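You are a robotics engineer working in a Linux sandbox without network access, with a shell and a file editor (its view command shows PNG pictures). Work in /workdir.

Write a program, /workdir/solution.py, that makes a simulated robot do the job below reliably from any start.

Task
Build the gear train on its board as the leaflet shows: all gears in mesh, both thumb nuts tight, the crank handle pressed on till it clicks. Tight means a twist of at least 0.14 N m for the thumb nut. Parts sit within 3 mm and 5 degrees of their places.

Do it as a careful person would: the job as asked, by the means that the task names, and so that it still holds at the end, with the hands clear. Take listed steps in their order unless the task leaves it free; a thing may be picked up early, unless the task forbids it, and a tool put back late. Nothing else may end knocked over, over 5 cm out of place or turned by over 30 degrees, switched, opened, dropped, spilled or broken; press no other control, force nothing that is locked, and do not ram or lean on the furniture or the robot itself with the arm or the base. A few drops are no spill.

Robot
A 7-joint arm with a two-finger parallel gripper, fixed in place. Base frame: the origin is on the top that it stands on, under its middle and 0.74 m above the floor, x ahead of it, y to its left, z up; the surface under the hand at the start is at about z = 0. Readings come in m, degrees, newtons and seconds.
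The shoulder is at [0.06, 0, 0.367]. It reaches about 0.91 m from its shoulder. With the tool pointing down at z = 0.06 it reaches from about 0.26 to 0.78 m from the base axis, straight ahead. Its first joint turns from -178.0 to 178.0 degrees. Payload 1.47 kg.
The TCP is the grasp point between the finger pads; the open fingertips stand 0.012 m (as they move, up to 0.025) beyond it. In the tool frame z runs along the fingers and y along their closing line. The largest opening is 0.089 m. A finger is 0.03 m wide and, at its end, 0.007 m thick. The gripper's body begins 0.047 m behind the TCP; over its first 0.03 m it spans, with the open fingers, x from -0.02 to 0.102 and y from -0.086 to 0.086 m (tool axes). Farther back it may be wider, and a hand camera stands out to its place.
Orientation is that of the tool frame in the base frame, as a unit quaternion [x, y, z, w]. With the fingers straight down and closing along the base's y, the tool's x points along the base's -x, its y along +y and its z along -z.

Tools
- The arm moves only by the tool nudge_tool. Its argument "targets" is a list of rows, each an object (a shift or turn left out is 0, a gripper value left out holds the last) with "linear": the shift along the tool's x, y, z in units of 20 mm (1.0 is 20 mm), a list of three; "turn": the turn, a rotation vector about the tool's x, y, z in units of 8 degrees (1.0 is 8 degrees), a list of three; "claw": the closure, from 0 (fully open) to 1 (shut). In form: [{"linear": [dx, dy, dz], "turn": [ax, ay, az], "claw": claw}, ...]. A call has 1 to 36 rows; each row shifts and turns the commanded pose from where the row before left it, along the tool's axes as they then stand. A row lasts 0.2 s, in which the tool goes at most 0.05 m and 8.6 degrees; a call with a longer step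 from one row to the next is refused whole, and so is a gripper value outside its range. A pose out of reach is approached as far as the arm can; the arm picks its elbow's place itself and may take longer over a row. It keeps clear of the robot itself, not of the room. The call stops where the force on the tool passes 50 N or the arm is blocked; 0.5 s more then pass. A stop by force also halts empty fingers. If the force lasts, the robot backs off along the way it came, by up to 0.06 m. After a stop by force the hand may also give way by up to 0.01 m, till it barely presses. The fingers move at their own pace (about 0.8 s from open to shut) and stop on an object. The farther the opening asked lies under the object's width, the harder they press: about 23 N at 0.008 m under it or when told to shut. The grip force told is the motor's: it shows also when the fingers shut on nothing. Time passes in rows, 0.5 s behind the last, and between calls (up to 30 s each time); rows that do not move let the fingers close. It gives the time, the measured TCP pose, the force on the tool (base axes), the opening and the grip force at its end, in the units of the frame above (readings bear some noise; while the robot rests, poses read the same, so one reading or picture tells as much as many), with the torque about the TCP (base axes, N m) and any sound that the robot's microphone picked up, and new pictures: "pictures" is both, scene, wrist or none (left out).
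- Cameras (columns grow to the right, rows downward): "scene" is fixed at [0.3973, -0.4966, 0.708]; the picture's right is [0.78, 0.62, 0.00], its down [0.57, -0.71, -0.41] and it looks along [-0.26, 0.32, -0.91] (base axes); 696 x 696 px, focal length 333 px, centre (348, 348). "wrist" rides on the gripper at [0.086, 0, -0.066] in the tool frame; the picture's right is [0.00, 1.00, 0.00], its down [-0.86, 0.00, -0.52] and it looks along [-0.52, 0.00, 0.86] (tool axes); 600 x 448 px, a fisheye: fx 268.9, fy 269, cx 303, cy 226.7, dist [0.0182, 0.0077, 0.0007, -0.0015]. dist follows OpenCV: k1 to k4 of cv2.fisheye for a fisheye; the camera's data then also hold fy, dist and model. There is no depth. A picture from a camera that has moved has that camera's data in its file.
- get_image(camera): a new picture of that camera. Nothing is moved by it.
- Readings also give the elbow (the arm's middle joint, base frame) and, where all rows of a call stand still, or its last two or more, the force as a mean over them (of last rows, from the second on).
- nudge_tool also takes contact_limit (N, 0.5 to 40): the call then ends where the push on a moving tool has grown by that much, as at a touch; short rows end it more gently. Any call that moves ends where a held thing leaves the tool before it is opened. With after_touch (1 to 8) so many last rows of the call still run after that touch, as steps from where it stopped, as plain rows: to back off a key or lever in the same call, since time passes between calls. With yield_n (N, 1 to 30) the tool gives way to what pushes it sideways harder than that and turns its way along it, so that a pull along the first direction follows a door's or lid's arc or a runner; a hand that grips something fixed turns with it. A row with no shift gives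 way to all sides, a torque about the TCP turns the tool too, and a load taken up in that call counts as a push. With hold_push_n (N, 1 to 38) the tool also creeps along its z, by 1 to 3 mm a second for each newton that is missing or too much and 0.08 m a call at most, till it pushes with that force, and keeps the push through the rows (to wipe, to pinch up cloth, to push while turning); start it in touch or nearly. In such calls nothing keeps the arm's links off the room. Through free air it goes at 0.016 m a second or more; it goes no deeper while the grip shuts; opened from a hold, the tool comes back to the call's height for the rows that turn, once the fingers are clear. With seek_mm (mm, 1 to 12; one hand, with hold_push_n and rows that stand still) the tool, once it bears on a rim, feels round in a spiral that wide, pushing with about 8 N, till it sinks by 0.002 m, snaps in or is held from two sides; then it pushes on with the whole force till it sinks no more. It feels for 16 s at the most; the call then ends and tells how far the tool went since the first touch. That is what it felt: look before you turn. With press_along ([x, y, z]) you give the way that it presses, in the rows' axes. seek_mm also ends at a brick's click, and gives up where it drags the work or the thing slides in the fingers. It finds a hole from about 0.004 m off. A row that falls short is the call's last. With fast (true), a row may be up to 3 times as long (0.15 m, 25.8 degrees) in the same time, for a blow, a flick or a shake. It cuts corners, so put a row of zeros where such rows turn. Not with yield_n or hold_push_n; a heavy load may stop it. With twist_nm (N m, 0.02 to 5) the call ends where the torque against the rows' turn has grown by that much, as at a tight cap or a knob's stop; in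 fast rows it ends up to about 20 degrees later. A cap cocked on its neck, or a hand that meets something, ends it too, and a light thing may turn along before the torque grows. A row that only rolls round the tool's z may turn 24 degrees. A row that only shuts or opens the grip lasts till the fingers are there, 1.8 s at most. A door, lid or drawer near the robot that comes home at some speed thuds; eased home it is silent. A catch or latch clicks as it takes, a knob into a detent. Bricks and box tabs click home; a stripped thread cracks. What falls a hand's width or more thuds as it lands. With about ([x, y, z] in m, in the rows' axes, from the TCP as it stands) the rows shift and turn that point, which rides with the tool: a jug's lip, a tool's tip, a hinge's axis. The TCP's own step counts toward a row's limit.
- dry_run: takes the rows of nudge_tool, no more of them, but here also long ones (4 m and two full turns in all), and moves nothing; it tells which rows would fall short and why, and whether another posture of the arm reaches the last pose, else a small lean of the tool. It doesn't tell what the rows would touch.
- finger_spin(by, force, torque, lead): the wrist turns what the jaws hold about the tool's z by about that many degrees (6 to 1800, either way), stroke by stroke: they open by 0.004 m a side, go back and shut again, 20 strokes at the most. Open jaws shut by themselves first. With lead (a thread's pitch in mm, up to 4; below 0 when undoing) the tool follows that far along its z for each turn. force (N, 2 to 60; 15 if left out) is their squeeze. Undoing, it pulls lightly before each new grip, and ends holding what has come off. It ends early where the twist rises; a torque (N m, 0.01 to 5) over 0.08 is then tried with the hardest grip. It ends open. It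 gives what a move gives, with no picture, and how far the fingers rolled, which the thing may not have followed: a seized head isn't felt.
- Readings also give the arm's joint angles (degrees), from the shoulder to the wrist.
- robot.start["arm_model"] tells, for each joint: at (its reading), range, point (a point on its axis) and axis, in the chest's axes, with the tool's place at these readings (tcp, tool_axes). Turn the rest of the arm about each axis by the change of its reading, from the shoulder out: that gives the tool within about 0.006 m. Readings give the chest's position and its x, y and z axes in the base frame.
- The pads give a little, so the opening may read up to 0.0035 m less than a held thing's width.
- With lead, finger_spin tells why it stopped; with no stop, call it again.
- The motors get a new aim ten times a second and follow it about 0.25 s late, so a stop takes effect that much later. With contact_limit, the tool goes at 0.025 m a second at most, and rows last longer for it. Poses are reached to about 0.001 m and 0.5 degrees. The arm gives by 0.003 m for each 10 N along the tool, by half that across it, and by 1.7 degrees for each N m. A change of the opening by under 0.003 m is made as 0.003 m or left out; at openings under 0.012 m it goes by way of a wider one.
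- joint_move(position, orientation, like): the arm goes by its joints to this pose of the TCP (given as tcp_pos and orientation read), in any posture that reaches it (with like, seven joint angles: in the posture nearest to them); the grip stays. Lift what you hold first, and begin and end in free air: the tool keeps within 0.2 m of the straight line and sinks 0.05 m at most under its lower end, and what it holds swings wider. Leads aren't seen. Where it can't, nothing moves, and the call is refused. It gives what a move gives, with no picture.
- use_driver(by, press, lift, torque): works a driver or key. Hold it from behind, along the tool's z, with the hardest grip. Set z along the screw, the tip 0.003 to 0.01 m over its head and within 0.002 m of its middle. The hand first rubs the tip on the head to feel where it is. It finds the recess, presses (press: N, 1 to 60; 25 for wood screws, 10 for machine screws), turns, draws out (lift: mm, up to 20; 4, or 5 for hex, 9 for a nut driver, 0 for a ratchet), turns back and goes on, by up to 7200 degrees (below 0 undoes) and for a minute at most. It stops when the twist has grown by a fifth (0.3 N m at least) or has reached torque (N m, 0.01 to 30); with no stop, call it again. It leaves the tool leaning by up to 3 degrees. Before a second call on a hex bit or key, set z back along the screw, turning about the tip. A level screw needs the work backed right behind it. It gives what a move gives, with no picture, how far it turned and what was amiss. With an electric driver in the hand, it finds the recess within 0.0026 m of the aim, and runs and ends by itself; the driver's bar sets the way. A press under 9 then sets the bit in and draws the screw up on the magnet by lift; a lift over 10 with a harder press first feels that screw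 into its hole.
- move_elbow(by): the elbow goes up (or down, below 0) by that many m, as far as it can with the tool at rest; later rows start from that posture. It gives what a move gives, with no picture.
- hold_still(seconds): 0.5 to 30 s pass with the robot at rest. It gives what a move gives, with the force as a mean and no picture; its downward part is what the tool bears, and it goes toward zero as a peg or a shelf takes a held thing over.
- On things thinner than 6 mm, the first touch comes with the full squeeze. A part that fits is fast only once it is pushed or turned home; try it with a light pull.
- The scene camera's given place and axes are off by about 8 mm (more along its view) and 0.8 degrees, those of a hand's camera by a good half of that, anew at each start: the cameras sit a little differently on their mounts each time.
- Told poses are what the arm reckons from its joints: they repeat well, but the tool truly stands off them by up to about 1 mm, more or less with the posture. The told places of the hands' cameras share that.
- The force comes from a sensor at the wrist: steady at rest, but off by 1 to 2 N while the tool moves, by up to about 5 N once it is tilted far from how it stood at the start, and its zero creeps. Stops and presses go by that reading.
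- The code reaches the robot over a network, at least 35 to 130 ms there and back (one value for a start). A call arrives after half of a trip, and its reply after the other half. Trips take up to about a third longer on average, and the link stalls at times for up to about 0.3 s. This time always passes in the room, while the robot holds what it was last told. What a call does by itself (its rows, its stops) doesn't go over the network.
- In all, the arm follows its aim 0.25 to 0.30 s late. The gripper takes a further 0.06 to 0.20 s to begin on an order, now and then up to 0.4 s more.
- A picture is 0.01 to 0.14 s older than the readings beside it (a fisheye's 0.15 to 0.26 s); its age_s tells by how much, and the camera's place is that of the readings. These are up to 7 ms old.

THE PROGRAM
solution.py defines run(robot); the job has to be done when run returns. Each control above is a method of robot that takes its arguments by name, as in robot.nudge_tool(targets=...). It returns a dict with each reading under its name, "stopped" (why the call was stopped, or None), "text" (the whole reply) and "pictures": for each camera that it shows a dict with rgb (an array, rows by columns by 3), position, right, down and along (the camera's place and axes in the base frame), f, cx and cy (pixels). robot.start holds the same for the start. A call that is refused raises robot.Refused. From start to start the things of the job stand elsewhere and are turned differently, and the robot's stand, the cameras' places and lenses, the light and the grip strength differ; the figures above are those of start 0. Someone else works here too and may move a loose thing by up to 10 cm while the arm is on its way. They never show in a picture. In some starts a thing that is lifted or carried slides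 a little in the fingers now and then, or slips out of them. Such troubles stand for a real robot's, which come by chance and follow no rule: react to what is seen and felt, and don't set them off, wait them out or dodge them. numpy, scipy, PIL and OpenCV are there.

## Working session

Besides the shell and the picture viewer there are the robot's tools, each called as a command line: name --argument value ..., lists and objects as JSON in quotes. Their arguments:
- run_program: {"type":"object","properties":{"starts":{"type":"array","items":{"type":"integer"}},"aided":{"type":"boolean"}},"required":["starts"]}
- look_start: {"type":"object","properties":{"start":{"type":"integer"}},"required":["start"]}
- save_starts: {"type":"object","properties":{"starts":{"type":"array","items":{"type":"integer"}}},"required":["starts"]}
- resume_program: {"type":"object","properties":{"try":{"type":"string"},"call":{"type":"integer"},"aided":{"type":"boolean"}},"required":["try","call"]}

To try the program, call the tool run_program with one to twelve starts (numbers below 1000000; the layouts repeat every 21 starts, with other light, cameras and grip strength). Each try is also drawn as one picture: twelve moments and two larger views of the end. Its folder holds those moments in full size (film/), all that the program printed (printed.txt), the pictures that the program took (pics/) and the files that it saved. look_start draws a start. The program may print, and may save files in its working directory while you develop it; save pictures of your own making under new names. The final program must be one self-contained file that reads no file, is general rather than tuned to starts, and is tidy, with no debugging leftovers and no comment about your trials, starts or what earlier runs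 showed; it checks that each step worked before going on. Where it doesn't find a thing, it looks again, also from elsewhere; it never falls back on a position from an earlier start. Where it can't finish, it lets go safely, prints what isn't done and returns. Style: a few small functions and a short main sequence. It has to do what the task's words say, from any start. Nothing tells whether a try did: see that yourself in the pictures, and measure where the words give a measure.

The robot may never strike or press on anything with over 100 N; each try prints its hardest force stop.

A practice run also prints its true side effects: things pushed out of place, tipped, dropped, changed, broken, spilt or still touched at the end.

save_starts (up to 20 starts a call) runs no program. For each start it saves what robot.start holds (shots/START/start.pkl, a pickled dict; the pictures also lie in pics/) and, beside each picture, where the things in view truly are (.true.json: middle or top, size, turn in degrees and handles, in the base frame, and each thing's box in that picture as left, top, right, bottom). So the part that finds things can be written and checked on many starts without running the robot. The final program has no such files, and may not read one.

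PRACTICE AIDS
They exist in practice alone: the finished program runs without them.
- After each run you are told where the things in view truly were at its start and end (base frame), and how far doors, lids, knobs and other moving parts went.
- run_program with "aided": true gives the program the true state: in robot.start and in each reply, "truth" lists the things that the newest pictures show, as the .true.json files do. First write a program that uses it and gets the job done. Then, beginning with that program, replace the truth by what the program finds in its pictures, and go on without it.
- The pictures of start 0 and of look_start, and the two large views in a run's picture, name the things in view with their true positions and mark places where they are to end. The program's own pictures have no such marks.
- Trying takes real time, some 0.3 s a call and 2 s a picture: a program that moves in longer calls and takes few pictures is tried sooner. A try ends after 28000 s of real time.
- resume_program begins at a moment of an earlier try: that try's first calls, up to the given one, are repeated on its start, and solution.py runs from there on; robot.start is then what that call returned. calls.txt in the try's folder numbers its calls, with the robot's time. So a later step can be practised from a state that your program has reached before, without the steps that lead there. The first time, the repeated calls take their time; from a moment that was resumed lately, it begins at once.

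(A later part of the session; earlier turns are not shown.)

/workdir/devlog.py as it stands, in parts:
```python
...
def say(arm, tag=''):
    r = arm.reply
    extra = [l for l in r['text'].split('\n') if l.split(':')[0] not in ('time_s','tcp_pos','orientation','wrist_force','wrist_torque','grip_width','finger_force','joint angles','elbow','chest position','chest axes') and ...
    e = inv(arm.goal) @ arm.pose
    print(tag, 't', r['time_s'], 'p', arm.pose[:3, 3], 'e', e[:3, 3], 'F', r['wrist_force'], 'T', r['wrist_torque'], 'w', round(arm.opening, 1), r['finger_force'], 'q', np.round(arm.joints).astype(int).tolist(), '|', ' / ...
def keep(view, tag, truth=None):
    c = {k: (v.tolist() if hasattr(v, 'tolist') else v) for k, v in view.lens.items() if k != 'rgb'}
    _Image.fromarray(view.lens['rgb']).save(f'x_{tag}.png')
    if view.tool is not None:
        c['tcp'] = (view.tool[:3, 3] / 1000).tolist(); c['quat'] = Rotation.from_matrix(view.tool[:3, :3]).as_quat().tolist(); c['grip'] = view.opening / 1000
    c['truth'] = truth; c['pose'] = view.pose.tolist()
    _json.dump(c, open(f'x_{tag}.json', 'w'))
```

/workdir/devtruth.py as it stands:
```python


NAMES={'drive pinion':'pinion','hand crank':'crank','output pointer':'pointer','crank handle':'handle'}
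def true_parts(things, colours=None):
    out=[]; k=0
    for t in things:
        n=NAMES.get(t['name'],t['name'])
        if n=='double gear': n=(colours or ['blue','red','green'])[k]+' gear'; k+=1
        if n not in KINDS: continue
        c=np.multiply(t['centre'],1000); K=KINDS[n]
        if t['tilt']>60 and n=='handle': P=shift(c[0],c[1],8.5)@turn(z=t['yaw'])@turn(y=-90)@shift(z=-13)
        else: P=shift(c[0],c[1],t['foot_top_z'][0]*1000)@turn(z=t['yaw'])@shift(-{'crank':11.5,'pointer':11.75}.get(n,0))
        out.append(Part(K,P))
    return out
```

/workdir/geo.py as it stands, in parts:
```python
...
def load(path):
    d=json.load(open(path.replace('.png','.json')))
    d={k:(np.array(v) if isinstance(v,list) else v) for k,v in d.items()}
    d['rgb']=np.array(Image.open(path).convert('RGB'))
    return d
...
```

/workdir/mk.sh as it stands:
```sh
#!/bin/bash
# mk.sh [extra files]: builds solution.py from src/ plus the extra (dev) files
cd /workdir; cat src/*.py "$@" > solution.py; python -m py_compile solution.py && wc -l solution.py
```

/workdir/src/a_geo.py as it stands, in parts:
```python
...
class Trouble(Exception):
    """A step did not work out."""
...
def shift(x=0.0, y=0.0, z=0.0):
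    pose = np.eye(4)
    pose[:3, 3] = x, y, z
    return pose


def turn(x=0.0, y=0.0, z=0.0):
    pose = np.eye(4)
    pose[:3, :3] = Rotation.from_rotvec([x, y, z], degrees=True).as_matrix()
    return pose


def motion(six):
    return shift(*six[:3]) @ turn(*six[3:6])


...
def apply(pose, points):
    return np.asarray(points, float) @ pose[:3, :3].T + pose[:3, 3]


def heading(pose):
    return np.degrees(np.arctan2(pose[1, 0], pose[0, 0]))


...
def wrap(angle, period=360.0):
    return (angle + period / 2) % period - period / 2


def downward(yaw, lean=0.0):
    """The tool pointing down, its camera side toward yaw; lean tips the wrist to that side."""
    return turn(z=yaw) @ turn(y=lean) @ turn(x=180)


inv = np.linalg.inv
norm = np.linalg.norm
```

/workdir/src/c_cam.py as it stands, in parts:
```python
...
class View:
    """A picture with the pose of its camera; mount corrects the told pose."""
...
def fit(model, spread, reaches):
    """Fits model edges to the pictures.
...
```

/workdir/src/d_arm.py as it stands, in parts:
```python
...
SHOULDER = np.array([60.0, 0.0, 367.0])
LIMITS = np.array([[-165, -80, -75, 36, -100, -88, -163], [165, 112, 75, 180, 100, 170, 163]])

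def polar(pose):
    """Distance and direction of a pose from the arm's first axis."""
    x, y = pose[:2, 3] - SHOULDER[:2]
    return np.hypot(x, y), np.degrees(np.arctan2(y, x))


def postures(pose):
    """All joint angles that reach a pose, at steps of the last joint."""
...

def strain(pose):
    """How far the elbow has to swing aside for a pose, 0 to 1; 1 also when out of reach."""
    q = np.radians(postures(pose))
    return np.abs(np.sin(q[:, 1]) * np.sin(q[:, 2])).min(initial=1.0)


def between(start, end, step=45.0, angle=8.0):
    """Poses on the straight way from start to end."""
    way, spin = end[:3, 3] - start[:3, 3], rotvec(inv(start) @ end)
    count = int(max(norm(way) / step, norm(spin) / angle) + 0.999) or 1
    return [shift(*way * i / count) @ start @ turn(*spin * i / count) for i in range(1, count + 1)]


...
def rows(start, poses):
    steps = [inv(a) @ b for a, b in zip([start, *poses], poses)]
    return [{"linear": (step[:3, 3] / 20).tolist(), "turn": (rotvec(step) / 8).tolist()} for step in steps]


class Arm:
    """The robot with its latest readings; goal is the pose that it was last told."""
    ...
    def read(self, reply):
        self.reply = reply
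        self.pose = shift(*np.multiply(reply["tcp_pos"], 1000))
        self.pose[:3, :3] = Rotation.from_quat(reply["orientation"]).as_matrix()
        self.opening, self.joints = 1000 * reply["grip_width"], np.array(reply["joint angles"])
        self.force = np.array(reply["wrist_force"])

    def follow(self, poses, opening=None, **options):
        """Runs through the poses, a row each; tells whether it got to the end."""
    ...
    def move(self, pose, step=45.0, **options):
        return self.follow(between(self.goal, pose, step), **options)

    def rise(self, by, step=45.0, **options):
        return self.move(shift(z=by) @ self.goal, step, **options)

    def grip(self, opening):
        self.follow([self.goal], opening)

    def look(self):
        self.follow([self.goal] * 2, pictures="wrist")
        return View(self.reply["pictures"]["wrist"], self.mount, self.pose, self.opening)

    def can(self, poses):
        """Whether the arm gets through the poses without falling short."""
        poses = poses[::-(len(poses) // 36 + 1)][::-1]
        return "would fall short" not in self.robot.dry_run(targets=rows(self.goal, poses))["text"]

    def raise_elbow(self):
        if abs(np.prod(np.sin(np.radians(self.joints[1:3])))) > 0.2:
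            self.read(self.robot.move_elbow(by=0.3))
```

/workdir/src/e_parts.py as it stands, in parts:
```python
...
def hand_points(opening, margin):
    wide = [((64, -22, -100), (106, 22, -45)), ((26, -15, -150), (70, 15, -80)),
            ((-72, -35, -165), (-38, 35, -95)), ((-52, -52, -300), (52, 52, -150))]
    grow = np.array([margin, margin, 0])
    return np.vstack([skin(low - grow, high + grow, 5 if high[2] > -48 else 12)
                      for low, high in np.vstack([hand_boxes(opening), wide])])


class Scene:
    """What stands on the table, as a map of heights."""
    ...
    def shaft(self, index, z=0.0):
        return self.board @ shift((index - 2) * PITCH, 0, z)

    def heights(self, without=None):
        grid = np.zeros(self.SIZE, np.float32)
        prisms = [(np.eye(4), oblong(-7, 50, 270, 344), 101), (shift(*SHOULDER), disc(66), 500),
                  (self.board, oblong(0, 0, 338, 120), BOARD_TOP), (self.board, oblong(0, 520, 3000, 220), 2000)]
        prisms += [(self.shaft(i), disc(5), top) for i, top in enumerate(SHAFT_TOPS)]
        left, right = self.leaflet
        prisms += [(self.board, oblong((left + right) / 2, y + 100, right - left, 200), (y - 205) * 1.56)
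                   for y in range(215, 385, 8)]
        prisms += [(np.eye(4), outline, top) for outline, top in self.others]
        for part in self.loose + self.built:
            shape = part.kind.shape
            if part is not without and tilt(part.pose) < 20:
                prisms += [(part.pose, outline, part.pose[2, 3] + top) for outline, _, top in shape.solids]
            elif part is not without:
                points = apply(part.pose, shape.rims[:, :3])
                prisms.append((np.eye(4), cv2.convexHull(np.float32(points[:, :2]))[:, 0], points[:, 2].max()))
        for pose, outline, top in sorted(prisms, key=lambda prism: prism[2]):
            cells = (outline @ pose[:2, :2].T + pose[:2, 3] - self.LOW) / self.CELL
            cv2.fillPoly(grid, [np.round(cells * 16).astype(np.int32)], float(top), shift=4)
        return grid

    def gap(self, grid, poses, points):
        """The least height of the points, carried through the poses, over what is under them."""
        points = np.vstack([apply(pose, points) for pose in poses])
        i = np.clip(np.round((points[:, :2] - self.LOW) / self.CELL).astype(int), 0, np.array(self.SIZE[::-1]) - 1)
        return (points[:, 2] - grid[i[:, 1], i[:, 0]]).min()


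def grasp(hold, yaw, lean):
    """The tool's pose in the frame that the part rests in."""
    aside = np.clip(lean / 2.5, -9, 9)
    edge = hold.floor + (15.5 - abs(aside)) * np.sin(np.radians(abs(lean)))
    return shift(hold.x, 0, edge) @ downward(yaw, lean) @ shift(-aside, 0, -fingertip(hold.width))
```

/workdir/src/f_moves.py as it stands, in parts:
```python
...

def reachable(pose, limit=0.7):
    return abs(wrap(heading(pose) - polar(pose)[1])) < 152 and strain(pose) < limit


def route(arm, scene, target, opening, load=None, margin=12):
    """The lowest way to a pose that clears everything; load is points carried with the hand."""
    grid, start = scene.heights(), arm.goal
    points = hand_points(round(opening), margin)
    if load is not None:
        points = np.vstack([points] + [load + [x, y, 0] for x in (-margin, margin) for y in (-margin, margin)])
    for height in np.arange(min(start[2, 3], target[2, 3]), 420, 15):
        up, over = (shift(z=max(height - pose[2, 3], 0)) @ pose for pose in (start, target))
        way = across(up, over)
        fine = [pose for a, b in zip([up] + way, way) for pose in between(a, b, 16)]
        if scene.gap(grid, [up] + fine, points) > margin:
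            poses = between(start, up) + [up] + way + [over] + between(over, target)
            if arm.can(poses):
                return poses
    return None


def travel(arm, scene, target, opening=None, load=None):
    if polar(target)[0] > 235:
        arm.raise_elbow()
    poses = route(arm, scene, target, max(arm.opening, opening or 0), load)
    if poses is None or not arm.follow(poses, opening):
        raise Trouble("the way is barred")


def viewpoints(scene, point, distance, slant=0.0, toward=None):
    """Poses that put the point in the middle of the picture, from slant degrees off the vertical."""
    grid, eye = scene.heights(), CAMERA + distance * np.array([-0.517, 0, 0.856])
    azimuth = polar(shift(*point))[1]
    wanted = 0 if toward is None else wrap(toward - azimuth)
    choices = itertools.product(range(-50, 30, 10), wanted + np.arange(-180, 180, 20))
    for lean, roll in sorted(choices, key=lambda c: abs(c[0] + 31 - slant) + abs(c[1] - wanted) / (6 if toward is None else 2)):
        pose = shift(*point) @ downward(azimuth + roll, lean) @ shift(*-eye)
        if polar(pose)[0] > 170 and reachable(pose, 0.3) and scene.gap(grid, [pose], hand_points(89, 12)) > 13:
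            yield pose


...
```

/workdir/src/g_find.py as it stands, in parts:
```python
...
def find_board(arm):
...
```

View /workdir/v/a.png

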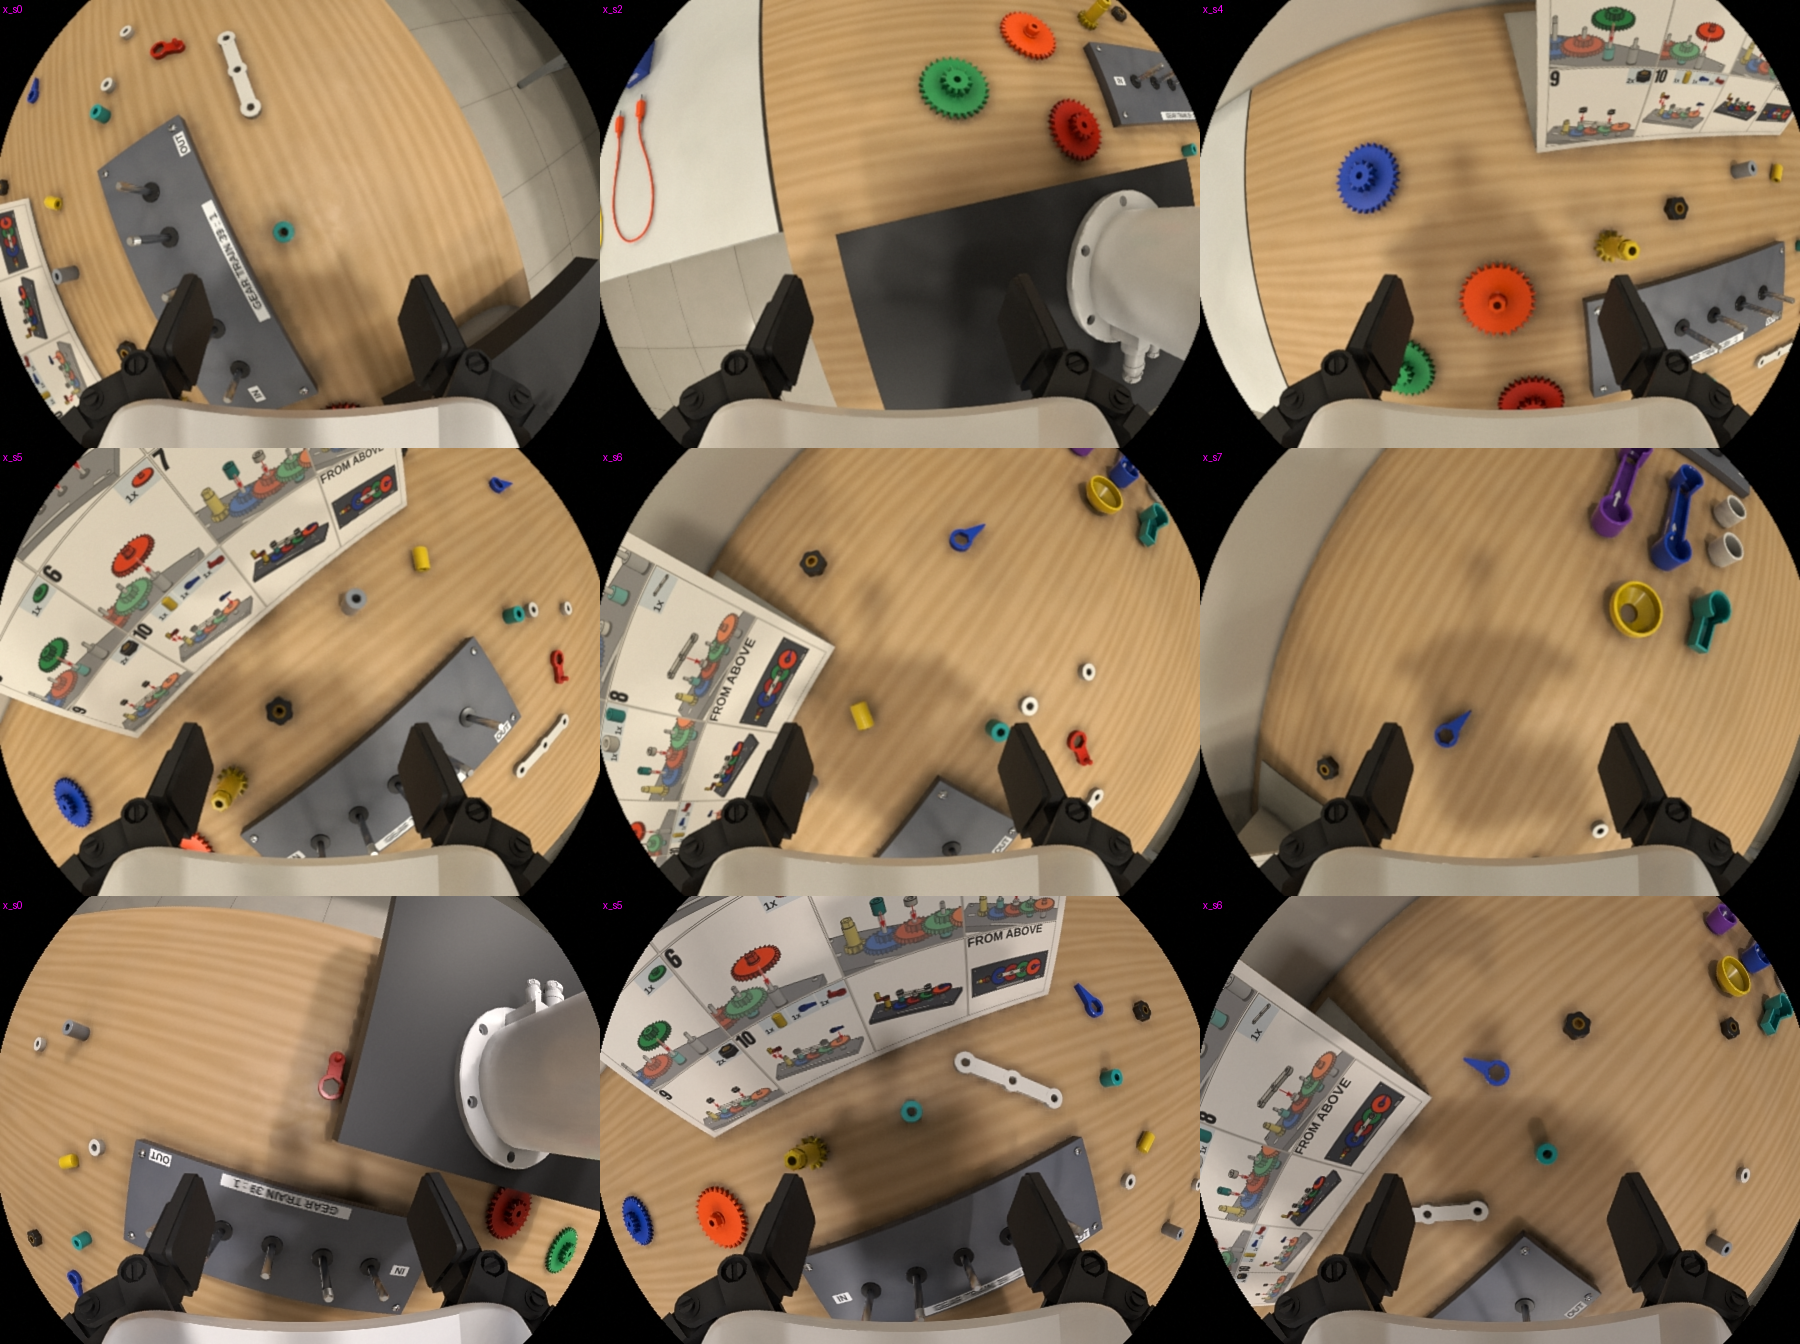

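```bash
cd /workdir; python - <<'E'
s=open('src/d_arm.py').read()
i=s.index('    def raise_elbow')
s=s[:i]+'''    def contorted(self):
        return np.abs(self.joints - usual(self.pose, self.joints))[2:].max() > 50

    def unwind(self, pose):
        """Goes to a pose by the joints, into the usual posture."""
        with contextlib.suppress(self.robot.Refused):
            self.read(self.robot.joint_move(position=(pose[:3, 3] / 1000).tolist(), like=usual(pose).tolist(),
                                            orientation=Rotation.from_matrix(pose[:3, :3]).as_quat().tolist()))
            self.goal = self.pose if self.reply["stopped"] else pose
'''
s=s.replace('''def strain(pose):
    """How far the elbow has to swing aside for a pose, 0 to 1; 1 also when out of reach."""
    q = np.radians(postures(pose))
    return np.abs(np.sin(q[:, 1]) * np.sin(q[:, 2])).min(initial=1.0)
''','''def usual(pose):
    """The joint angles with the elbow most nearly upright, or None where the pose is out of reach."""
    return min(postures(pose), key=lambda joints: abs(joints[2]), default=None)
''').replace('''        return np.abs(self.joints - usual(self.pose, self.joints))[2:].max() > 50
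''','''        joints = usual(self.pose)
        return joints is None or max(np.abs(self.joints - joints)[2:].max(), abs(self.joints[2])) > 40
''').replace("[[-165, -80, -75, 36, -100, -88, -163], [165, 112, 75, 180, 100, 170, 163]]","[[-165, -80, -60, 36, -100, -88, -163], [165, 112, 60, 180, 100, 170, 163]]")
open('src/d_arm.py','w').write(s)
s=open('src/f_moves.py').read()
s=s.replace('''def reachable(pose, limit=0.7):
    return abs(wrap(heading(pose) - polar(pose)[1])) < 152 and strain(pose) < limit
''','''def strain(pose):
    """How far the elbow has to swing aside for a pose, in degrees; infinite where it is out of reach."""
    joints = usual(pose) if abs(wrap(heading(pose) - polar(pose)[1])) < 152 else None
    return np.inf if joints is None else abs(joints[2])
''')
s=s.replace('''    if polar(target)[0] > 235:
        arm.raise_elbow()
    poses = route(arm, scene, target, max(arm.opening, opening or 0), load)
    if poses''','''    width = max(arm.opening, opening or 0)
    if arm.contorted() and norm(target[:2, 3] - arm.goal[:2, 3]) > 100:
        home = scene.home()
        poses = route(arm, scene, home, width, load) or between(arm.goal, shift(z=300 - arm.goal[2, 3]) @ arm.goal)
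        arm.follow(poses)
        print('  unwind', arm.joints)  # DEV
        arm.unwind(home)
    poses = route(arm, scene, target, width, load)
    if poses''')
s=s.replace("reachable(pose, 0.3)","strain(pose) < 15")
open('src/f_moves.py','w').write(s)
s=open('src/e_parts.py').read()
s=s.replace('''    def heights(''','''    def home(self):
        """A pose in free air, high over the board."""
        azimuth = polar(self.board)[1]
        return shift(SHOULDER[0], 0, 290) @ turn(z=azimuth) @ shift(310) @ downward(0)

    def heights(''')
open('src/e_parts.py','w').write(s)
E
cat > e3.py <<'E'
def locate(part, views, spread=(3,3,0.8,6), reaches=(6,4,3,2,1.5,1.5)):
    pose=lambda x: shift(*x[:3])@part.pose@turn(z=x[3])
    x,share=fit(lambda x:[(v,v.pose,pose(x),part.kind.shape.edges) for v in views],spread,reaches)
    print('  locate',part.kind.name,len(views),x,round(share,2))
    return pose(x)
def inhand(arm,part,rel,tag):
    v=arm.look(); keep(v,tag,arm.reply.get('truth'))
    pose=lambda x: v.tool@shift(*x[:3])@rel@turn(*x[3:])
    x,share=fit(lambda x:[(v,v.pose,pose(x),part.kind.shape.edges)],(1.5,.5,.4,.7,.7,3),(4,3,2,1.5,1.5))
    print('  inhand',x,round(share,2)); return v,inv(v.tool)@pose(x)
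def reboard(scene,v):
    x,share=fit(lambda x:[(v,v.pose,scene.board@motion(x),board_edges)],(1.5,1.5,1.5,.1,.1,.2),(3,2,1.5,1.5))
    print('  reboard',x,round(share,2)); return scene.board@motion(x)
def tr(arm,name,near):
    r=arm.robot.get_image(camera='wrist')
    for t in r['truth']:
        if norm(np.multiply(t['centre'][:2],1000)-near[:2,3])<60 and t['centre'][2]>0.02: print('   TRUTH',t['name'],t['centre'],t['yaw'],t['tilt'],t['foot_top_z'])
def pick(arm,scene,part,place,yaws=None):
    h=part.kind.holds[0]; grid=scene.heights(part); best=[]
    for lean in (0,5,-5,10,-10):
        for yaw in h.yaws:
            G=grasp(h,yaw,lean)
            if strain(part.pose@G)>50 or scene.gap(grid,[part.pose@G],hand_points(h.width+14,2))<0.3: continue
            for k in range(0,360,part.kind.period):
                Q=place@turn(z=k)@G
                off=abs(wrap(heading(Q)-heading(scene.board),180))
                if off<16 and strain(Q)<50: best.append((off+abs(wrap(heading(Q)-polar(Q)[1]))/10+abs(wrap(heading(part.pose@G)-polar(part.pose)[1]))/20,G,k))
        if best: break
    _,G,k=min(best,key=lambda b:b[0])
    travel(arm,scene,shift(z=75)@part.pose@G@shift(-55),h.width+18); V=[arm.look()]
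    travel(arm,scene,shift(z=55)@part.pose@G); V.append(arm.look())
    locate(part,V[:1]); locate(part,V[1:]); part.pose=locate(part,V)
    arm.move(shift(z=12)@part.pose@G,20); arm.move(part.pose@G,4,contact_limit=10); say(arm,'at')
    arm.grip(h.width-8); say(arm,'grip')
    rel=inv(arm.pose)@part.pose
    scene.loose.remove(part); arm.rise(40,15)
    return rel,place@turn(z=k)
def load_of(part,rel): return apply(rel,part.kind.shape.rims[::8,:3])
def above(arm,scene,part,rel,place,top,tag):
    travel(arm,scene,shift(z=max(top,89)+15-place[2,3])@place@inv(rel),None,load_of(part,rel))
    v,rel2=inhand(arm,part,rel,tag); B=reboard(scene,v)
    return rel2,B@inv(scene.board)@place
def run(robot):
    arm=Arm(robot); board=find_board(arm); scene=Scene(board)
    scene.loose=true_parts(robot.start['truth'])
    get=lambda n: min([p for p in scene.loose if p.kind.name==n],key=lambda p:polar(p.pose)[0])
    p=get('medium spacer'); place=scene.shaft(3,21)
    rel,place=pick(arm,scene,p,place)
    rel,place=above(arm,scene,p,rel,place,89,'held')
    at=lambda z,dx=0,dy=0: shift(z=z-21)@place@shift(dx,dy)@inv(rel)
    for dx,dy in ((0,0),(1,0),(-1,0),(0,1),(0,-1),(1.7,0),(-1.7,0),(0,1.7),(0,-1.7),(2.5,0)):
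        arm.move(at(100,dx,dy),10); arm.move(at(92,dx,dy),4)
        arm.move(at(82,dx,dy),1,contact_limit=5); say(arm,f'try {dx} {dy} foot {(arm.pose@rel)[2,3]:.1f}')
        if dx==2.5:
            arm.follow([arm.goal]*3,hold_push_n=8,seek_mm=4); say(arm,'seek'); arm.goal=arm.pose
            print(inv(place)@arm.pose@rel)
            break
        arm.rise(12,4); inhand(arm,p,rel,'h')
    inhand(arm,p,rel,'h2')
    arm.move(shift(z=22-(arm.pose@rel)[2,3])@arm.goal,4,contact_limit=8); say(arm,'down')
    arm.grip(34); arm.rise(80); tr(arm,'',place)
E
./mk.sh devlog.py devtruth.py e3.py
```

```text
737 solution.py
```

run_program --starts '[8]' --aided true

```text
start 8: the program ran to its end; ended at 139 s after 91 calls; force stops 0; side effects: none; picture: runs/010_start8/film.png
truly, at the start (base frame, m): drive pinion middle [0.354, 0.119, 0.029], turned -178.0 degrees; double gear middle [0.459, 0.275, 0.011], turned 9.0 degrees; double gear middle [0.234, 0.057, 0.011], turned -40.0 degrees; double gear middle [0.167, 0.228, 0.011], turned 103.0 degrees; output gear middle [0.395, 0.016, 0.012], turned -7.0 degrees; short spacer middle [0.216, -0.471, 0.006], turned -119.0 degrees; short spacer middle [0.445, -0.203, 0.006], turned -150.0 degrees; medium spacer middle [0.167, -0.218, 0.012], turned 174.0 degrees; medium spacer middle [0.27, -0.462, 0.012], turned 158.0 degrees; long spacer middle [0.126, -0.274, 0.017], turned -19.0 degrees; bridge bar middle [0.375, -0.235, 0.005], turned -60.0 degrees; hand crank middle [0.465, -0.566, 0.011], turned 86.0 degrees; output pointer middle [0.131, -0.618, 0.005], turned -131.0 degrees; thumb nut middle [0.428, -0.333, 0.007], turned -91.0 degrees; thumb nut middle [0.271, -0.625, 0.007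], turned -67.0 degrees; crank handle middle [0.382, -0.446, 0.009], turned 83.0 degrees
truly, at the end (base frame, m): drive pinion middle [0.354, 0.119, 0.029], turned -178.0 degrees; double gear middle [0.459, 0.275, 0.011], turned 9.0 degrees; double gear middle [0.234, 0.057, 0.011], turned -40.0 degrees; double gear middle [0.167, 0.228, 0.011], turned 103.0 degrees; output gear middle [0.395, 0.016, 0.012], turned -7.0 degrees; short spacer middle [0.216, -0.471, 0.006], turned -119.0 degrees; short spacer middle [0.445, -0.203, 0.006], turned -150.0 degrees; medium spacer middle [0.26, -0.252, 0.033], turned 148.0 degrees; medium spacer middle [0.27, -0.462, 0.012], turned 158.0 degrees; long spacer middle [0.126, -0.274, 0.017], turned -19.0 degrees; bridge bar middle [0.375, -0.235, 0.005], turned -60.0 degrees; hand crank middle [0.465, -0.566, 0.011], turned 86.0 degrees; thumb nut middle [0.428, -0.333, 0.007], turned -91.0 degrees; crank handle middle [0.382, -0.446, 0.009], turned 83.0 degrees; gear train leaflet middle [0.579, -0.199, 0.133], turned -89.0 degrees
ng as the tool got
  inhand [-0.08 -0.08  0.15  0.03 -0.26  0.14] 0.7
try 1.7 0 foot 86.4 t 93.0 p [ 261.2 -252.6  121. ] e [-0. -0.  0.] F [0.0, 0.2, 0.0] T [-0.01, 0.0, 0.0] w 20.1 27.9 q [-52, 0, 0, 159, -1, 20, 40] | stopped in row 7: the force on the tool changed by as much as was asked; the commanded pose now lies on the row's line, as far along as the tool got
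  inhand [-0.45  0.15  0.15 -0.12 -0.16  0.09] 0.72
try -1.7 0 foot 87.4 t 99.7 p [ 264.1 -253.8  122. ] e [0. 0. 0.] F [0.5, 0.0, 0.5] T [-0.01, 0.05, 0.0] w 20.1 27.9 q [-51, 0, 0, 159, -1, 21, 40] | stopped in row 8: the force on the tool changed by as much as was asked; the commanded pose now lies on the row's line, as far along as the tool got
  inhand [-0.34  0.2   0.11 -0.08 -0.22  0.09] 0.72
try 0 1.7 foot 87.5 t 106.3 p [ 261.6 -254.8  122.1] e [0. 0. 0.] F [-0.1, 0.4, 0.6] T [-0.02, -0.01, 0.0] w 20.1 27.6 q [-51, 0, 0, 159, 0, 21, 39] | stopped in row 8: the force on the tool changed by as much as was asked; the commanded pose now lies on the row's line, as far along as the tool got
  inhand [-0.19  0.02  0.2  -0.14 -0.28  0.08] 0.72
try 0 -1.7 foot 87.1 t 112.9 p [ 262.8 -251.4  121.7] e [0. 0. 0.] F [-0.2, -0.1, 0.7] T [0.03, 0.02, 0.0] w 20.1 28.3 q [-51, 0, 0, 159, -1, 21, 40] | stopped in row 8: the force on the tool changed by as much as was asked; the commanded pose now lies on the row's line, as far along as the tool got
  inhand [-0.13  0.04  0.16 -0.11 -0.41  0.01] 0.71
try 2.5 0 foot 85.4 t 119.7 p [ 260.5 -251.6  120. ] e [ 0. -0.  0.] F [0.0, 0.0, 0.2] T [0.0, 0.01, 0.0] w 20.1 27.9 q [-51, 0, -1, 160, -1, 20, 40] | stopped in row 9: the force on the tool changed by as much as was asked; the commanded pose now lies on the row's line, as far along as the tool got
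seek t 134.4 p [ 260.7 -250.3   53.7] e [0. 0. 0.] F [0.0, -0.1, -0.1] T [0.0, 0.0, 0.0] w 20.1 28.3 q [-46, 16, -4, 159, -1, 2, 41] | mean force: [0.36, 1.73, 4.93] / the tool went since the first touch: [0.0, 0.0013, -0.0003] / stopped in row 3: it sank and bears again, or is held from two sides; the commanded pose is now the measured one
[[ 1.    0.    0.03  1.88]
 [-0.    1.   -0.03 -0.65]
 [-0.03  0.03  1.   -1.91]
 [ 0.    0.    0.    1.  ]]
  inhand [-0.93 -0.28  0.2   0.05 -0.18 -0.02] 0.63
down t 136.5 p [ 260.7 -250.1   56.5] e [-0.21  0.    0.2 ] F [0.2, -0.3, -0.2] T [-0.01, -0.01, 0.0] w 20.1 27.4 q [-46, 16, -4, 160, -1, 2, 41] | 
   TRUTH medium spacer [0.26, -0.252, 0.033] 148.0 0 [0.021, 0.044]
```

```bash
cd /workdir; cut -c1-175 runs/010_start8/printed.txt | head -24; python - <<'E'
import pickle
s=pickle.load(open('/workdir/shots/8/start.pkl','rb')); print(s['arm_model'],s['chest position'], s['tcp_pos'])
E
```

```text
spot 0.9320083 [ 265. -205.] -89.99999999999999
calibrate [np.float64(0.85), np.float64(0.49)] [ 4.74 -1.27  4.69  0.07 -0.47 -0.1 ] [ 261.45 -200.69    0.17] -89.85947179929067
  unwind [-17.  -32.9 -25.8 150.2 -15.8  60.9  13.4]
  locate medium spacer 1 [-1.54 -0.34 -0.29  0.7 ] 0.58
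  locate medium spacer 1 [-0.67 -0.29 -1.03  0.5 ] 0.74
  locate medium spacer 2 [-0.79 -0.   -1.52  1.9 ] 0.59
at t 44.1 p [ 166.3 -218.1   32.8] e [ 0.13 -0.03 -0.33] F [-0.5, 0.1, 0.6] T [-0.02, -0.01, 0.0] w 38.0 0.1 q [36, -38, -125, 160, -97, 30, 68] | 
grip t 46.0 p [ 166.4 -218.    32.8] e [ 0.08 -0.17 -0.33] F [0.0, 0.3, 0.5] T [-0.04, 0.01, 0.01] w 20.1 27.8 q [36, -38, -125, 160, -97, 30, 68] | mean force: [-0.05, 0.17, 
  unwind [ 12.3 -47.3 -49.9 148.2 -36.3  70.9  31.7]
  inhand [-0.34  0.57  0.29 -0.37 -0.05  0.08] 0.63
  reboard [-0.28  0.05 -0.04 -0.01 -0.05 -0.03] 0.89
try 0 0 foot 87.2 t 60.3 p [ 261.9 -252.5  121.8] e [ 0. -0.  0.] F [0.1, 0.1, 0.6] T [0.02, 0.04, 0.0] w 20.1 28.2 q [-53, 0, 2, 159, -1, 21, 40] | stopped in row 8: the forc
  inhand [-0.65  0.09  0.17  0.03 -0.21  0.11] 0.72
try 1 0 foot 87.2 t 66.8 p [ 262.3 -252.6  121.8] e [-0.  0. -0.] F [0.0, 0.3, 0.7] T [-0.01, 0.02, 0.0] w 20.1 28.2 q [-53, 0, 1, 159, -1, 21, 40] | stopped in row 7: the for
  inhand [-0.76  0.11  0.16 -0.14 -0.18 -0.02] 0.73
try -1 0 foot 87.6 t 73.4 p [ 263.3 -254.7  122.2] e [-0.  0.  0.] F [-0.1, -0.1, 0.2] T [0.01, -0.02, 0.01] w 20.1 27.9 q [-52, 0, 1, 159, -1, 21, 40] | stopped in row 8: the
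  inhand [-0.32  0.26  0.18 -0.06 -0.11  0.09] 0.68
try 0 1 foot 87.4 t 79.9 p [ 262.1 -253.9  122. ] e [0. 0. 0.] F [0.0, 0.0, 0.5] T [0.0, -0.01, -0.01] w 20.1 27.3 q [-52, 0, 1, 159, 0, 21, 39] | stopped in row 8: the force 
  inhand [-0.47  0.15  0.12 -0.01 -0.02  0.13] 0.71
try 0 -1 foot 86.7 t 86.6 p [ 262.4 -251.5  121.3] e [ 0. -0.  0.] F [-0.3, 0.1, 0.2] T [0.01, 0.01, 0.0] w 20.1 27.8 q [-52, 0, 1, 159, -1, 21, 40] | stopped in row 8: the fo
  inhand [-0.08 -0.08  0.15  0.03 -0.26  0.14] 0.7
try 1.7 0 foot 86.4 t 93.0 p [ 261.2 -252.6  121. ] e [-0. -0.  0.] F [0.0, 0.2, 0.0] T [-0.01, 0.0, 0.0] w 20.1 27.9 q [-52, 0, 0, 159, -1, 20, 40] | stopped in row 7: the fo
  inhand [-0.45  0.15  0.15 -0.12 -0.16  0.09] 0.72
try -1.7 0 foot 87.4 t 99.7 p [ 264.1 -253.8  122. ] e [0. 0. 0.] F [0.5, 0.0, 0.5] T [-0.01, 0.05, 0.0] w 20.1 27.9 q [-51, 0, 0, 159, -1, 21, 40] | stopped in row 8: the for
{'at': [-32.69, -2.93, 3.11, 112.67, 0.06, 70.2, 150.21], 'range': [[-175.0, 175.0], [-116.0, 118.0], [-175.0, 175.0], [-3.0, 181.0], [-175.0, 175.0], [-95.0, 178.0], [-175.0, 175.0]], 'point': [[0.06, 0.0, 0.0], [0.06, 0.0, 0.0], [0.0474, 0.0081, 0.2927], [0.093, -0.0178, 0.2953], [0.3961, -0.19, 0.2525], [0.3961, -0.19, 0.2525], [0.4621, -0.2277, 0.1556]], 'axis': [[0.0, 0.0, 1.0], [0.5401, 0.8416, 0.0], [-0.043, 0.0276, 0.9987], [0.4937, 0.8696, -0.0028], [0.818, -0.4655, -0.338], [0.494, 0.8694, -0.0018], [-0.0002, -0.0019, -1.0]], 'slides': [False, False, False, False, False, False, False], 'tcp': [0.4621, -0.228, 0.0058], 'tool_axes': [[-1.0, -0.0031, 0.0002], [-0.0031, 1.0, -0.0019], [-0.0002, -0.0019, -1.0]]} [0.0001, -0.0001, 0.3672] [0.4622, -0.2277, 0.3727]
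```

View /workdir/runs/010_start8/film.png

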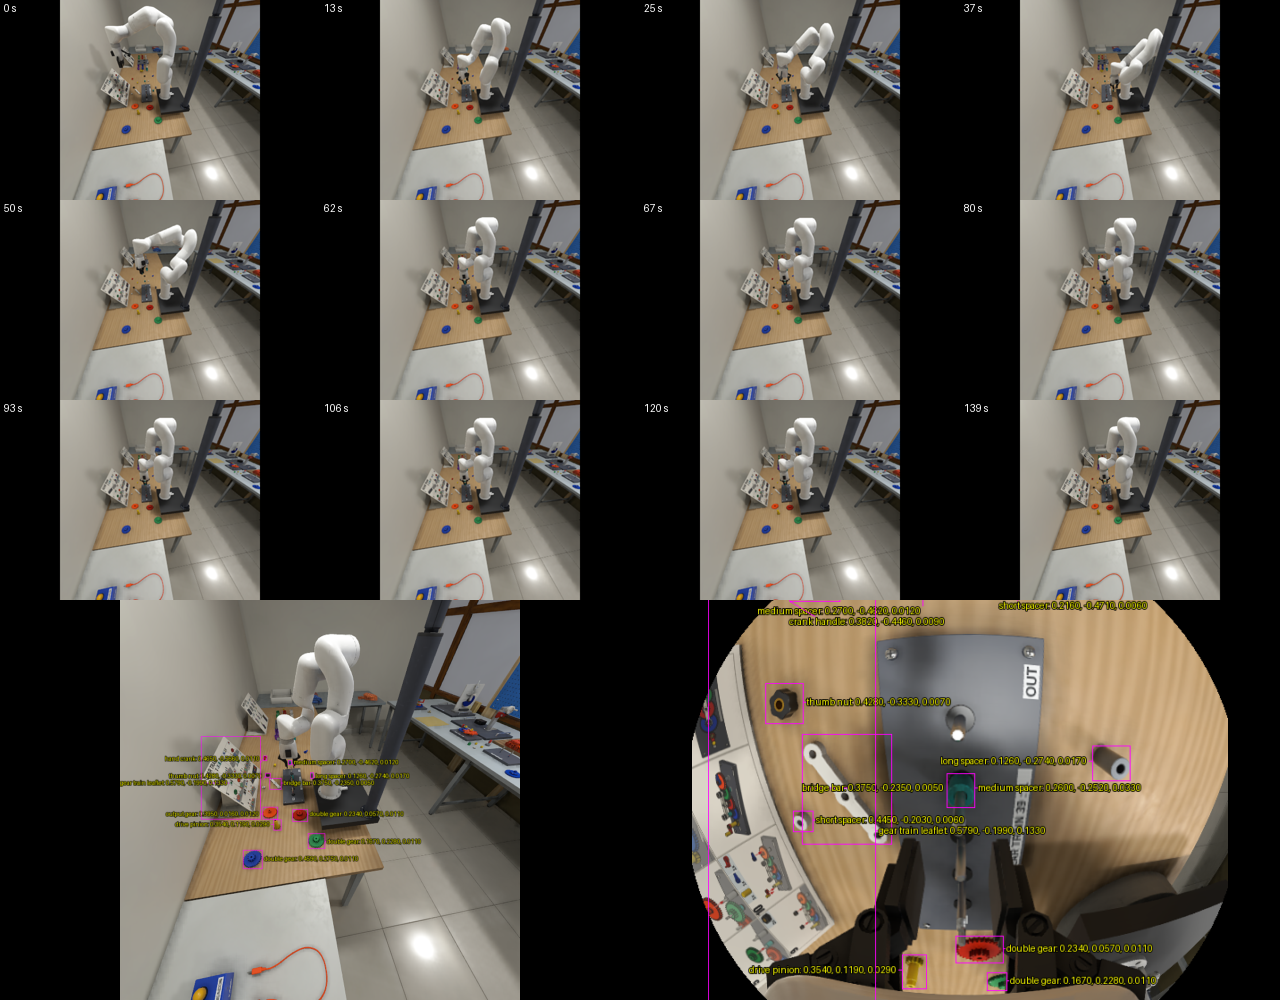

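```bash
cd /workdir
python - <<'E'
s=open('src/d_arm.py').read()
i=s.index('    def contorted'); j=s.index('    def unwind')
s=s[:i]+s[j:]
open('src/d_arm.py','w').write(s)
s=open('src/f_moves.py').read()
i=s.index('def travel'); j=s.index('def viewpoints')
s=s[:i]+'''def travel(arm, scene, target, opening=None, load=None, then=()):
    """Goes to a pose, from a posture that also allows the poses that are to follow."""
    width = max(arm.opening, opening or 0)
    contorted = np.abs(arm.joints[[2, 4]]).max() > 95 and norm(target[:2, 3] - arm.goal[:2, 3]) > 60
    poses = route(arm, scene, target, width, load)
    if poses is not None and (contorted or not arm.can([*poses, *then])):
        home = scene.home()
        print('  unwind', arm.joints, contorted)  # DEV
        way = route(arm, scene, home, width, load)
        arm.follow(way if way and arm.can(way) else between(arm.goal, shift(z=home[2, 3] - arm.goal[2, 3]) @ arm.goal))
        arm.unwind(home)
        poses = route(arm, scene, target, width, load)
        if poses is not None and not arm.can([*poses, *then]):
            print('  cannot', arm.robot.dry_run(targets=rows(arm.goal, [*poses, *then][::-2][::-1]))['text'][:300])  # DEV
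            poses = None
    if poses is None or not arm.follow(poses, opening):
        raise Trouble("the way is barred")


'''+s[j:]
s=s.replace('''            poses = between(start, up) + [up] + way + [over] + between(over, target)
            if arm.can(poses):
                return poses
''','''            return between(start, up) + [up] + way + [over] + between(over, target)
''')
open('src/f_moves.py','w').write(s)
E
sed -i "s/e\[:3, 3\], 'F'/e[:3, 3], rotvec(e).round(1), 'F'/" devlog.py
cat > e4.py <<'E'
def locate(part, views, spread=(3,3,0.2,6), reaches=(6,4,3,2,1.5,1.5)):
    pose=lambda x: shift(*x[:3])@part.pose@turn(z=x[3])
    x,share=fit(lambda x:[(v,v.pose,pose(x),part.kind.shape.edges) for v in views],spread,reaches)
    print('  locate',part.kind.name,len(views),x,round(share,2))
    return pose(x)
def inhand(arm,part,rel,tag):
    v=arm.look(); keep(v,tag,arm.reply.get('truth')); np.save(f'x_{tag}.npy',rel)
    pose=lambda x: v.tool@shift(*x[:3])@rel@turn(*x[3:])
    x,share=fit(lambda x:[(v,v.pose,pose(x),part.kind.shape.edges)],(1.5,.5,.2,.1,.1,3),(4,3,2,1.5,1.5))
    print('  inhand',x,round(share,2)); return v,inv(v.tool)@pose(x)
def reboard(scene,v):
    x,share=fit(lambda x:[(v,v.pose,scene.board@motion(x),board_edges)],(1.5,1.5,1.5,.1,.1,.2),(3,2,1.5,1.5))
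    print('  reboard',x,round(share,2)); return scene.board@motion(x)
def tr(arm,scene,near,tag):
    v=arm.look() if 0 else None
    r=arm.robot.get_image(camera='wrist'); keep(View(r['pictures']['wrist'],arm.mount,arm.pose,arm.opening),tag,r['truth'])
    for t in r['truth']:
        if norm(np.multiply(t['centre'][:2],1000)-near[:2,3])<60 and t['centre'][2]>0.02: print('   TRUTH',t['name'],t['centre'],round(wrap(t['yaw']-heading(scene.board)),1),t['tilt'],t['foot_top_z'])
def pick(arm,scene,part,place):
    h=part.kind.holds[0]; grid=scene.heights(part); best=[]
    for lean in (0,5,-5,10,-10):
        for yaw in h.yaws:
            G=grasp(h,yaw,lean)
            if strain(part.pose@G)>50 or scene.gap(grid,[part.pose@G],hand_points(round(h.width+14),2))<0.3: continue
            for k in range(0,360,part.kind.period):
                Q=place@turn(z=k)@G
                off=abs(wrap(heading(Q)-heading(scene.board),180))
                if off<16 and strain(Q)<50: best.append((off+abs(wrap(heading(Q)-polar(Q)[1]))/10+abs(wrap(heading(part.pose@G)-polar(part.pose)[1]))/20,G,k,lean))
        if best: break
    _,G,k,lean=min(best,key=lambda b:b[0])
    print('=====',part.kind.name,'lean',lean)
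    travel(arm,scene,shift(z=55)@part.pose@G,h.width+16,then=[part.pose@G]); v=arm.look(); keep(v,f'pre{len(scene.built)}',arm.reply.get('truth'))
    part.pose=locate(part,[v])
    arm.move(shift(z=14)@part.pose@G,20); arm.move(part.pose@G,4,contact_limit=10); say(arm,'at')
    arm.grip(h.width-8); say(arm,'grip')
    rel=inv(arm.pose)@part.pose
    scene.loose.remove(part); arm.rise(40,15); inhand(arm,part,rel,f'lift{len(scene.built)}')
    return rel,place@turn(z=k)
def load_of(part,rel): return apply(rel,part.kind.shape.rims[::8,:3])
def above(arm,scene,part,rel,place,top,tag):
    travel(arm,scene,shift(z=max(top,90)+15-place[2,3])@place@inv(rel),None,load_of(part,rel),then=[place@inv(rel)])
    say(arm,'above')
    v,rel2=inhand(arm,part,rel,tag); B=reboard(scene,v)
    return rel2,B@inv(scene.board)@place
STEPS=[('short spacer',2,21,0,76),('medium spacer',3,21,0,89),('long spacer',4,21,0,76),('pinion',0,21,1.9,76),('blue gear',1,21,41.25,89),
 ('red gear',2,32.5,37.5,76),('green gear',3,44,45,89),('output gear',4,55.5,0,76),('medium spacer',1,43,0,89),('short spacer',2,54.5,0,76),
 ('bridge bar',2,66,0,89),('thumb nut',1,76,0,89),('thumb nut',3,76,0,89),('crank',0,68,180,79),('pointer',4,67.5,0,79.5)]
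def run(robot):
    arm=Arm(robot); board=find_board(arm); scene=Scene(board)
    scene.loose=true_parts(robot.start['truth'])
    get=lambda n: min([p for p in scene.loose if p.kind.name==n],key=lambda p:polar(p.pose)[0])
    for name,i,z,yaw,top in STEPS:
      try:
        p=get(name); place0=scene.shaft(i,z)@turn(z=yaw); n=len(scene.built)
        rel,place=pick(arm,scene,p,place0)
        rel,place=above(arm,scene,p,rel,place,top,f'held{n}')
        at=lambda h: place@shift(z=h-z)@inv(rel)
        foot=lambda: (inv(place)@arm.pose@rel)[:3,3]+[0,0,z]
        arm.move(at(top+2.5),6); say(arm,f'over {foot()}')
        ok=arm.move(at(top-6),1,contact_limit=8); say(arm,f'enter {foot()}')
        if name=='thumb nut':
            for k in range(4):
                arm.read(robot.finger_spin(by=1800,lead=1.25,torque=0.2)); arm.goal=arm.pose; say(arm,f'spin {foot()}'); tr(arm,scene,place,f'spin{n}_{k}')
                if 'twist' in arm.reply['text']: break
        else:
            if not ok:
                arm.follow([arm.goal]*3,hold_push_n=8,seek_mm=4); arm.goal=arm.pose; say(arm,f'seek {foot()}')
            else:
                ok=arm.move(at(z+0.5),3,contact_limit=10); say(arm,f'down {foot()}')
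            arm.grip(p.kind.holds[0].width+10)
        arm.rise(125-arm.pose[2,3]+25,20); tr(arm,scene,place,f'done{n}')
        p.pose=place0; scene.built.append(p)
      except Exception as e:
        import traceback; traceback.print_exc(); print('FAILED',name,e); break
E
./mk.sh devlog.py devtruth.py e4.py
cat > show.sh <<'E'
#!/bin/bash
sed -E 's/; the commanded pose[^|]*//; s/stopped in row/STOP/; s/: the force on the tool changed by as much as was asked/ touch/; s/mean force: [^]]*\]//' "$1" | cut -c1-${2:-260}
E
chmod +x show.sh
```

```text
750 solution.py
```

run_program --starts '[8]' --aided true

```text
start 8: the program ran to its end; ended at 782 s after 280 calls; force stops 0; side effects: none; picture: runs/011_start8/film.png
truly, at the start (base frame, m): drive pinion middle [0.354, 0.119, 0.029], turned -178.0 degrees; double gear middle [0.459, 0.275, 0.011], turned 9.0 degrees; double gear middle [0.234, 0.057, 0.011], turned -40.0 degrees; double gear middle [0.167, 0.228, 0.011], turned 103.0 degrees; output gear middle [0.395, 0.016, 0.012], turned -7.0 degrees; short spacer middle [0.216, -0.471, 0.006], turned -119.0 degrees; short spacer middle [0.445, -0.203, 0.006], turned -150.0 degrees; medium spacer middle [0.167, -0.218, 0.012], turned 174.0 degrees; medium spacer middle [0.27, -0.462, 0.012], turned 158.0 degrees; long spacer middle [0.126, -0.274, 0.017], turned -19.0 degrees; bridge bar middle [0.375, -0.235, 0.005], turned -60.0 degrees; hand crank middle [0.465, -0.566, 0.011], turned 86.0 degrees; output pointer middle [0.131, -0.618, 0.005], turned -131.0 degrees; thumb nut middle [0.428, -0.333, 0.007], turned -91.0 degrees; thumb nut middle [0.271, -0.625, 0.007], turned -67.0 degrees; crank handle middle [0.382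, -0.446, 0.009], turned 83.0 degrees
truly, at the end (base frame, m): drive pinion middle [0.26, -0.094, 0.05], turned 89.0 degrees; double gear middle [0.26, -0.147, 0.032], turned -106.0 degrees; double gear middle [0.26, -0.2, 0.043], turned -174.0 degrees; double gear middle [0.26, -0.253, 0.055], turned 10.0 degrees; output gear middle [0.26, -0.305, 0.068], turned -89.0 degrees; long spacer middle [0.26, -0.305, 0.038], turned -31.0 degrees; bridge bar middle [0.26, -0.2, 0.071], turned -90.0 degrees; hand crank middle [0.26, -0.082, 0.079], turned 89.0 degrees; output pointer middle [0.152, -0.576, 0.005], turned -124.0 degrees; thumb nut middle [0.26, -0.147, 0.084], turned -88.0 degrees; thumb nut middle [0.26, -0.253, 0.084], turned 152.0 degrees; crank handle middle [0.382, -0.446, 0.009], turned 83.0 degrees; start funnel middle [0.315, -0.795, 0.016], turned -90.0 degrees
0] w 24.7 27.1 q [-7, -24, -27, 177, -24, 27, 79] | mean force: [-0.31, 1.01, -0.2]
  inhand [-0.71  0.84  0.08 -0.    0.03 -0.22] 0.6
  reboard [-0.28  0.1   0.27  0.01 -0.03 -0.05] 0.8
over [-0.18  0.45 81.94] t 757.4 p [261.1 -97.2 108.4] e [ 0.29  0.42 -0.43] [-0.1 -0.3  0.1] F [0.0, 0.5, -0.4] T [-0.06, 0.0, 0.0] w 24.7 27.6 q [-6, -15, -29, 177, -23, 18, 78] | 
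enter [ 0.42 -0.25 77.14] t 759.9 p [261.8 -96.6 103.6] e [ 0. -0.  0.] [0. 0. 0.] F [-0.3, 0.7, 1.1] T [-0.02, 0.01, 0.0] w 24.7 27.3 q [-5, -13, -29, 177, -22, 16, 78] | stopped in row 9: the force on the tool changed by as much as was asked; the commanded pose now lies on the row's line, as far along as the tool got
seek [ 1.63  1.25 67.64] t 764.2 p [260.3 -95.4  94.1] e [-0.  0. -0.] [0. 0. 0.] F [-0.2, 0.2, 0.4] T [-0.04, -0.02, 0.0] w 24.7 27.3 q [-4, -9, -30, 177, -21, 12, 77] | mean force: [-1.05, 1.77, 6.17] / the tool went since the first touch: [-0.0018, 0.001, -0.0096] / stopped in row 3: it sank and bears again, or is held from two sides; the commanded pose is now the measured one
   TRUTH drive pinion [0.26, -0.094, 0.05] 178.9 0 [0.021, 0.079]
   TRUTH double gear [0.26, -0.147, 0.032] -16.1 0 [0.021, 0.043]
   TRUTH medium spacer [0.26, -0.147, 0.055] -134.1 0 [0.043, 0.066]
   TRUTH hand crank [0.26, -0.082, 0.079] 178.9 4 [0.067, 0.092]
   TRUTH thumb nut [0.26, -0.147, 0.084] 1.9 0 [0.077, 0.091]
===== pointer lean 0
  locate pointer 1 [ 0.97  0.57 -0.05  0.18] 0.78
at t 775.5 p [ 139.6 -608.2   25.9] e [-0.22  0.29  0.43] [-0.1 -0.   0. ] F [-0.1, 0.4, 0.0] T [-0.06, 0.0, -0.01] w 40.3 0.2 q [-60, 59, -28, 87, 36, 44, 28] | 
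grip t 777.3 p [ 139.7 -608.7   26.7] e [ 0.09 -0.11 -0.37] [-0.1 -0.   0. ] F [0.2, 0.4, 0.2] T [-0.05, 0.04, -0.01] w 24.3 27.1 q [-60, 59, -29, 87, 36, 44, 28] | mean force: [0.0, 0.34, 0.42]
  inhand [ 0.3   0.6   0.1   0.    0.   -0.13] 0.65
Traceback (most recent call last):
  File "solution.py", line 732, in run
    rel,place=above(arm,scene,p,rel,place,top,f'held{n}')
              ~~~~~^^^^^^^^^^^^^^^^^^^^^^^^^^^^^^^^^^^^^^
  File "solution.py", line 717, in above
    travel(arm,scene,shift(z=max(top,90)+15-place[2,3])@place@inv(rel),None,load_of(part,rel),then=[place@inv(rel)])
    ~~~~~~^^^^^^^^^^^^^^^^^^^^^^^^^^^^^^^^^^^^^^^^^^^^^^^^^^^^^^^^^^^^^^^^^^^^^^^^^^^^^^^^^^^^^^^^^^^^^^^^^^^^^^^^^^
  File "solution.py", line 558, in travel
    raise Trouble("the way is barred")
<run_path>.Trouble: the way is barred
FAILED pointer the way is barred
```

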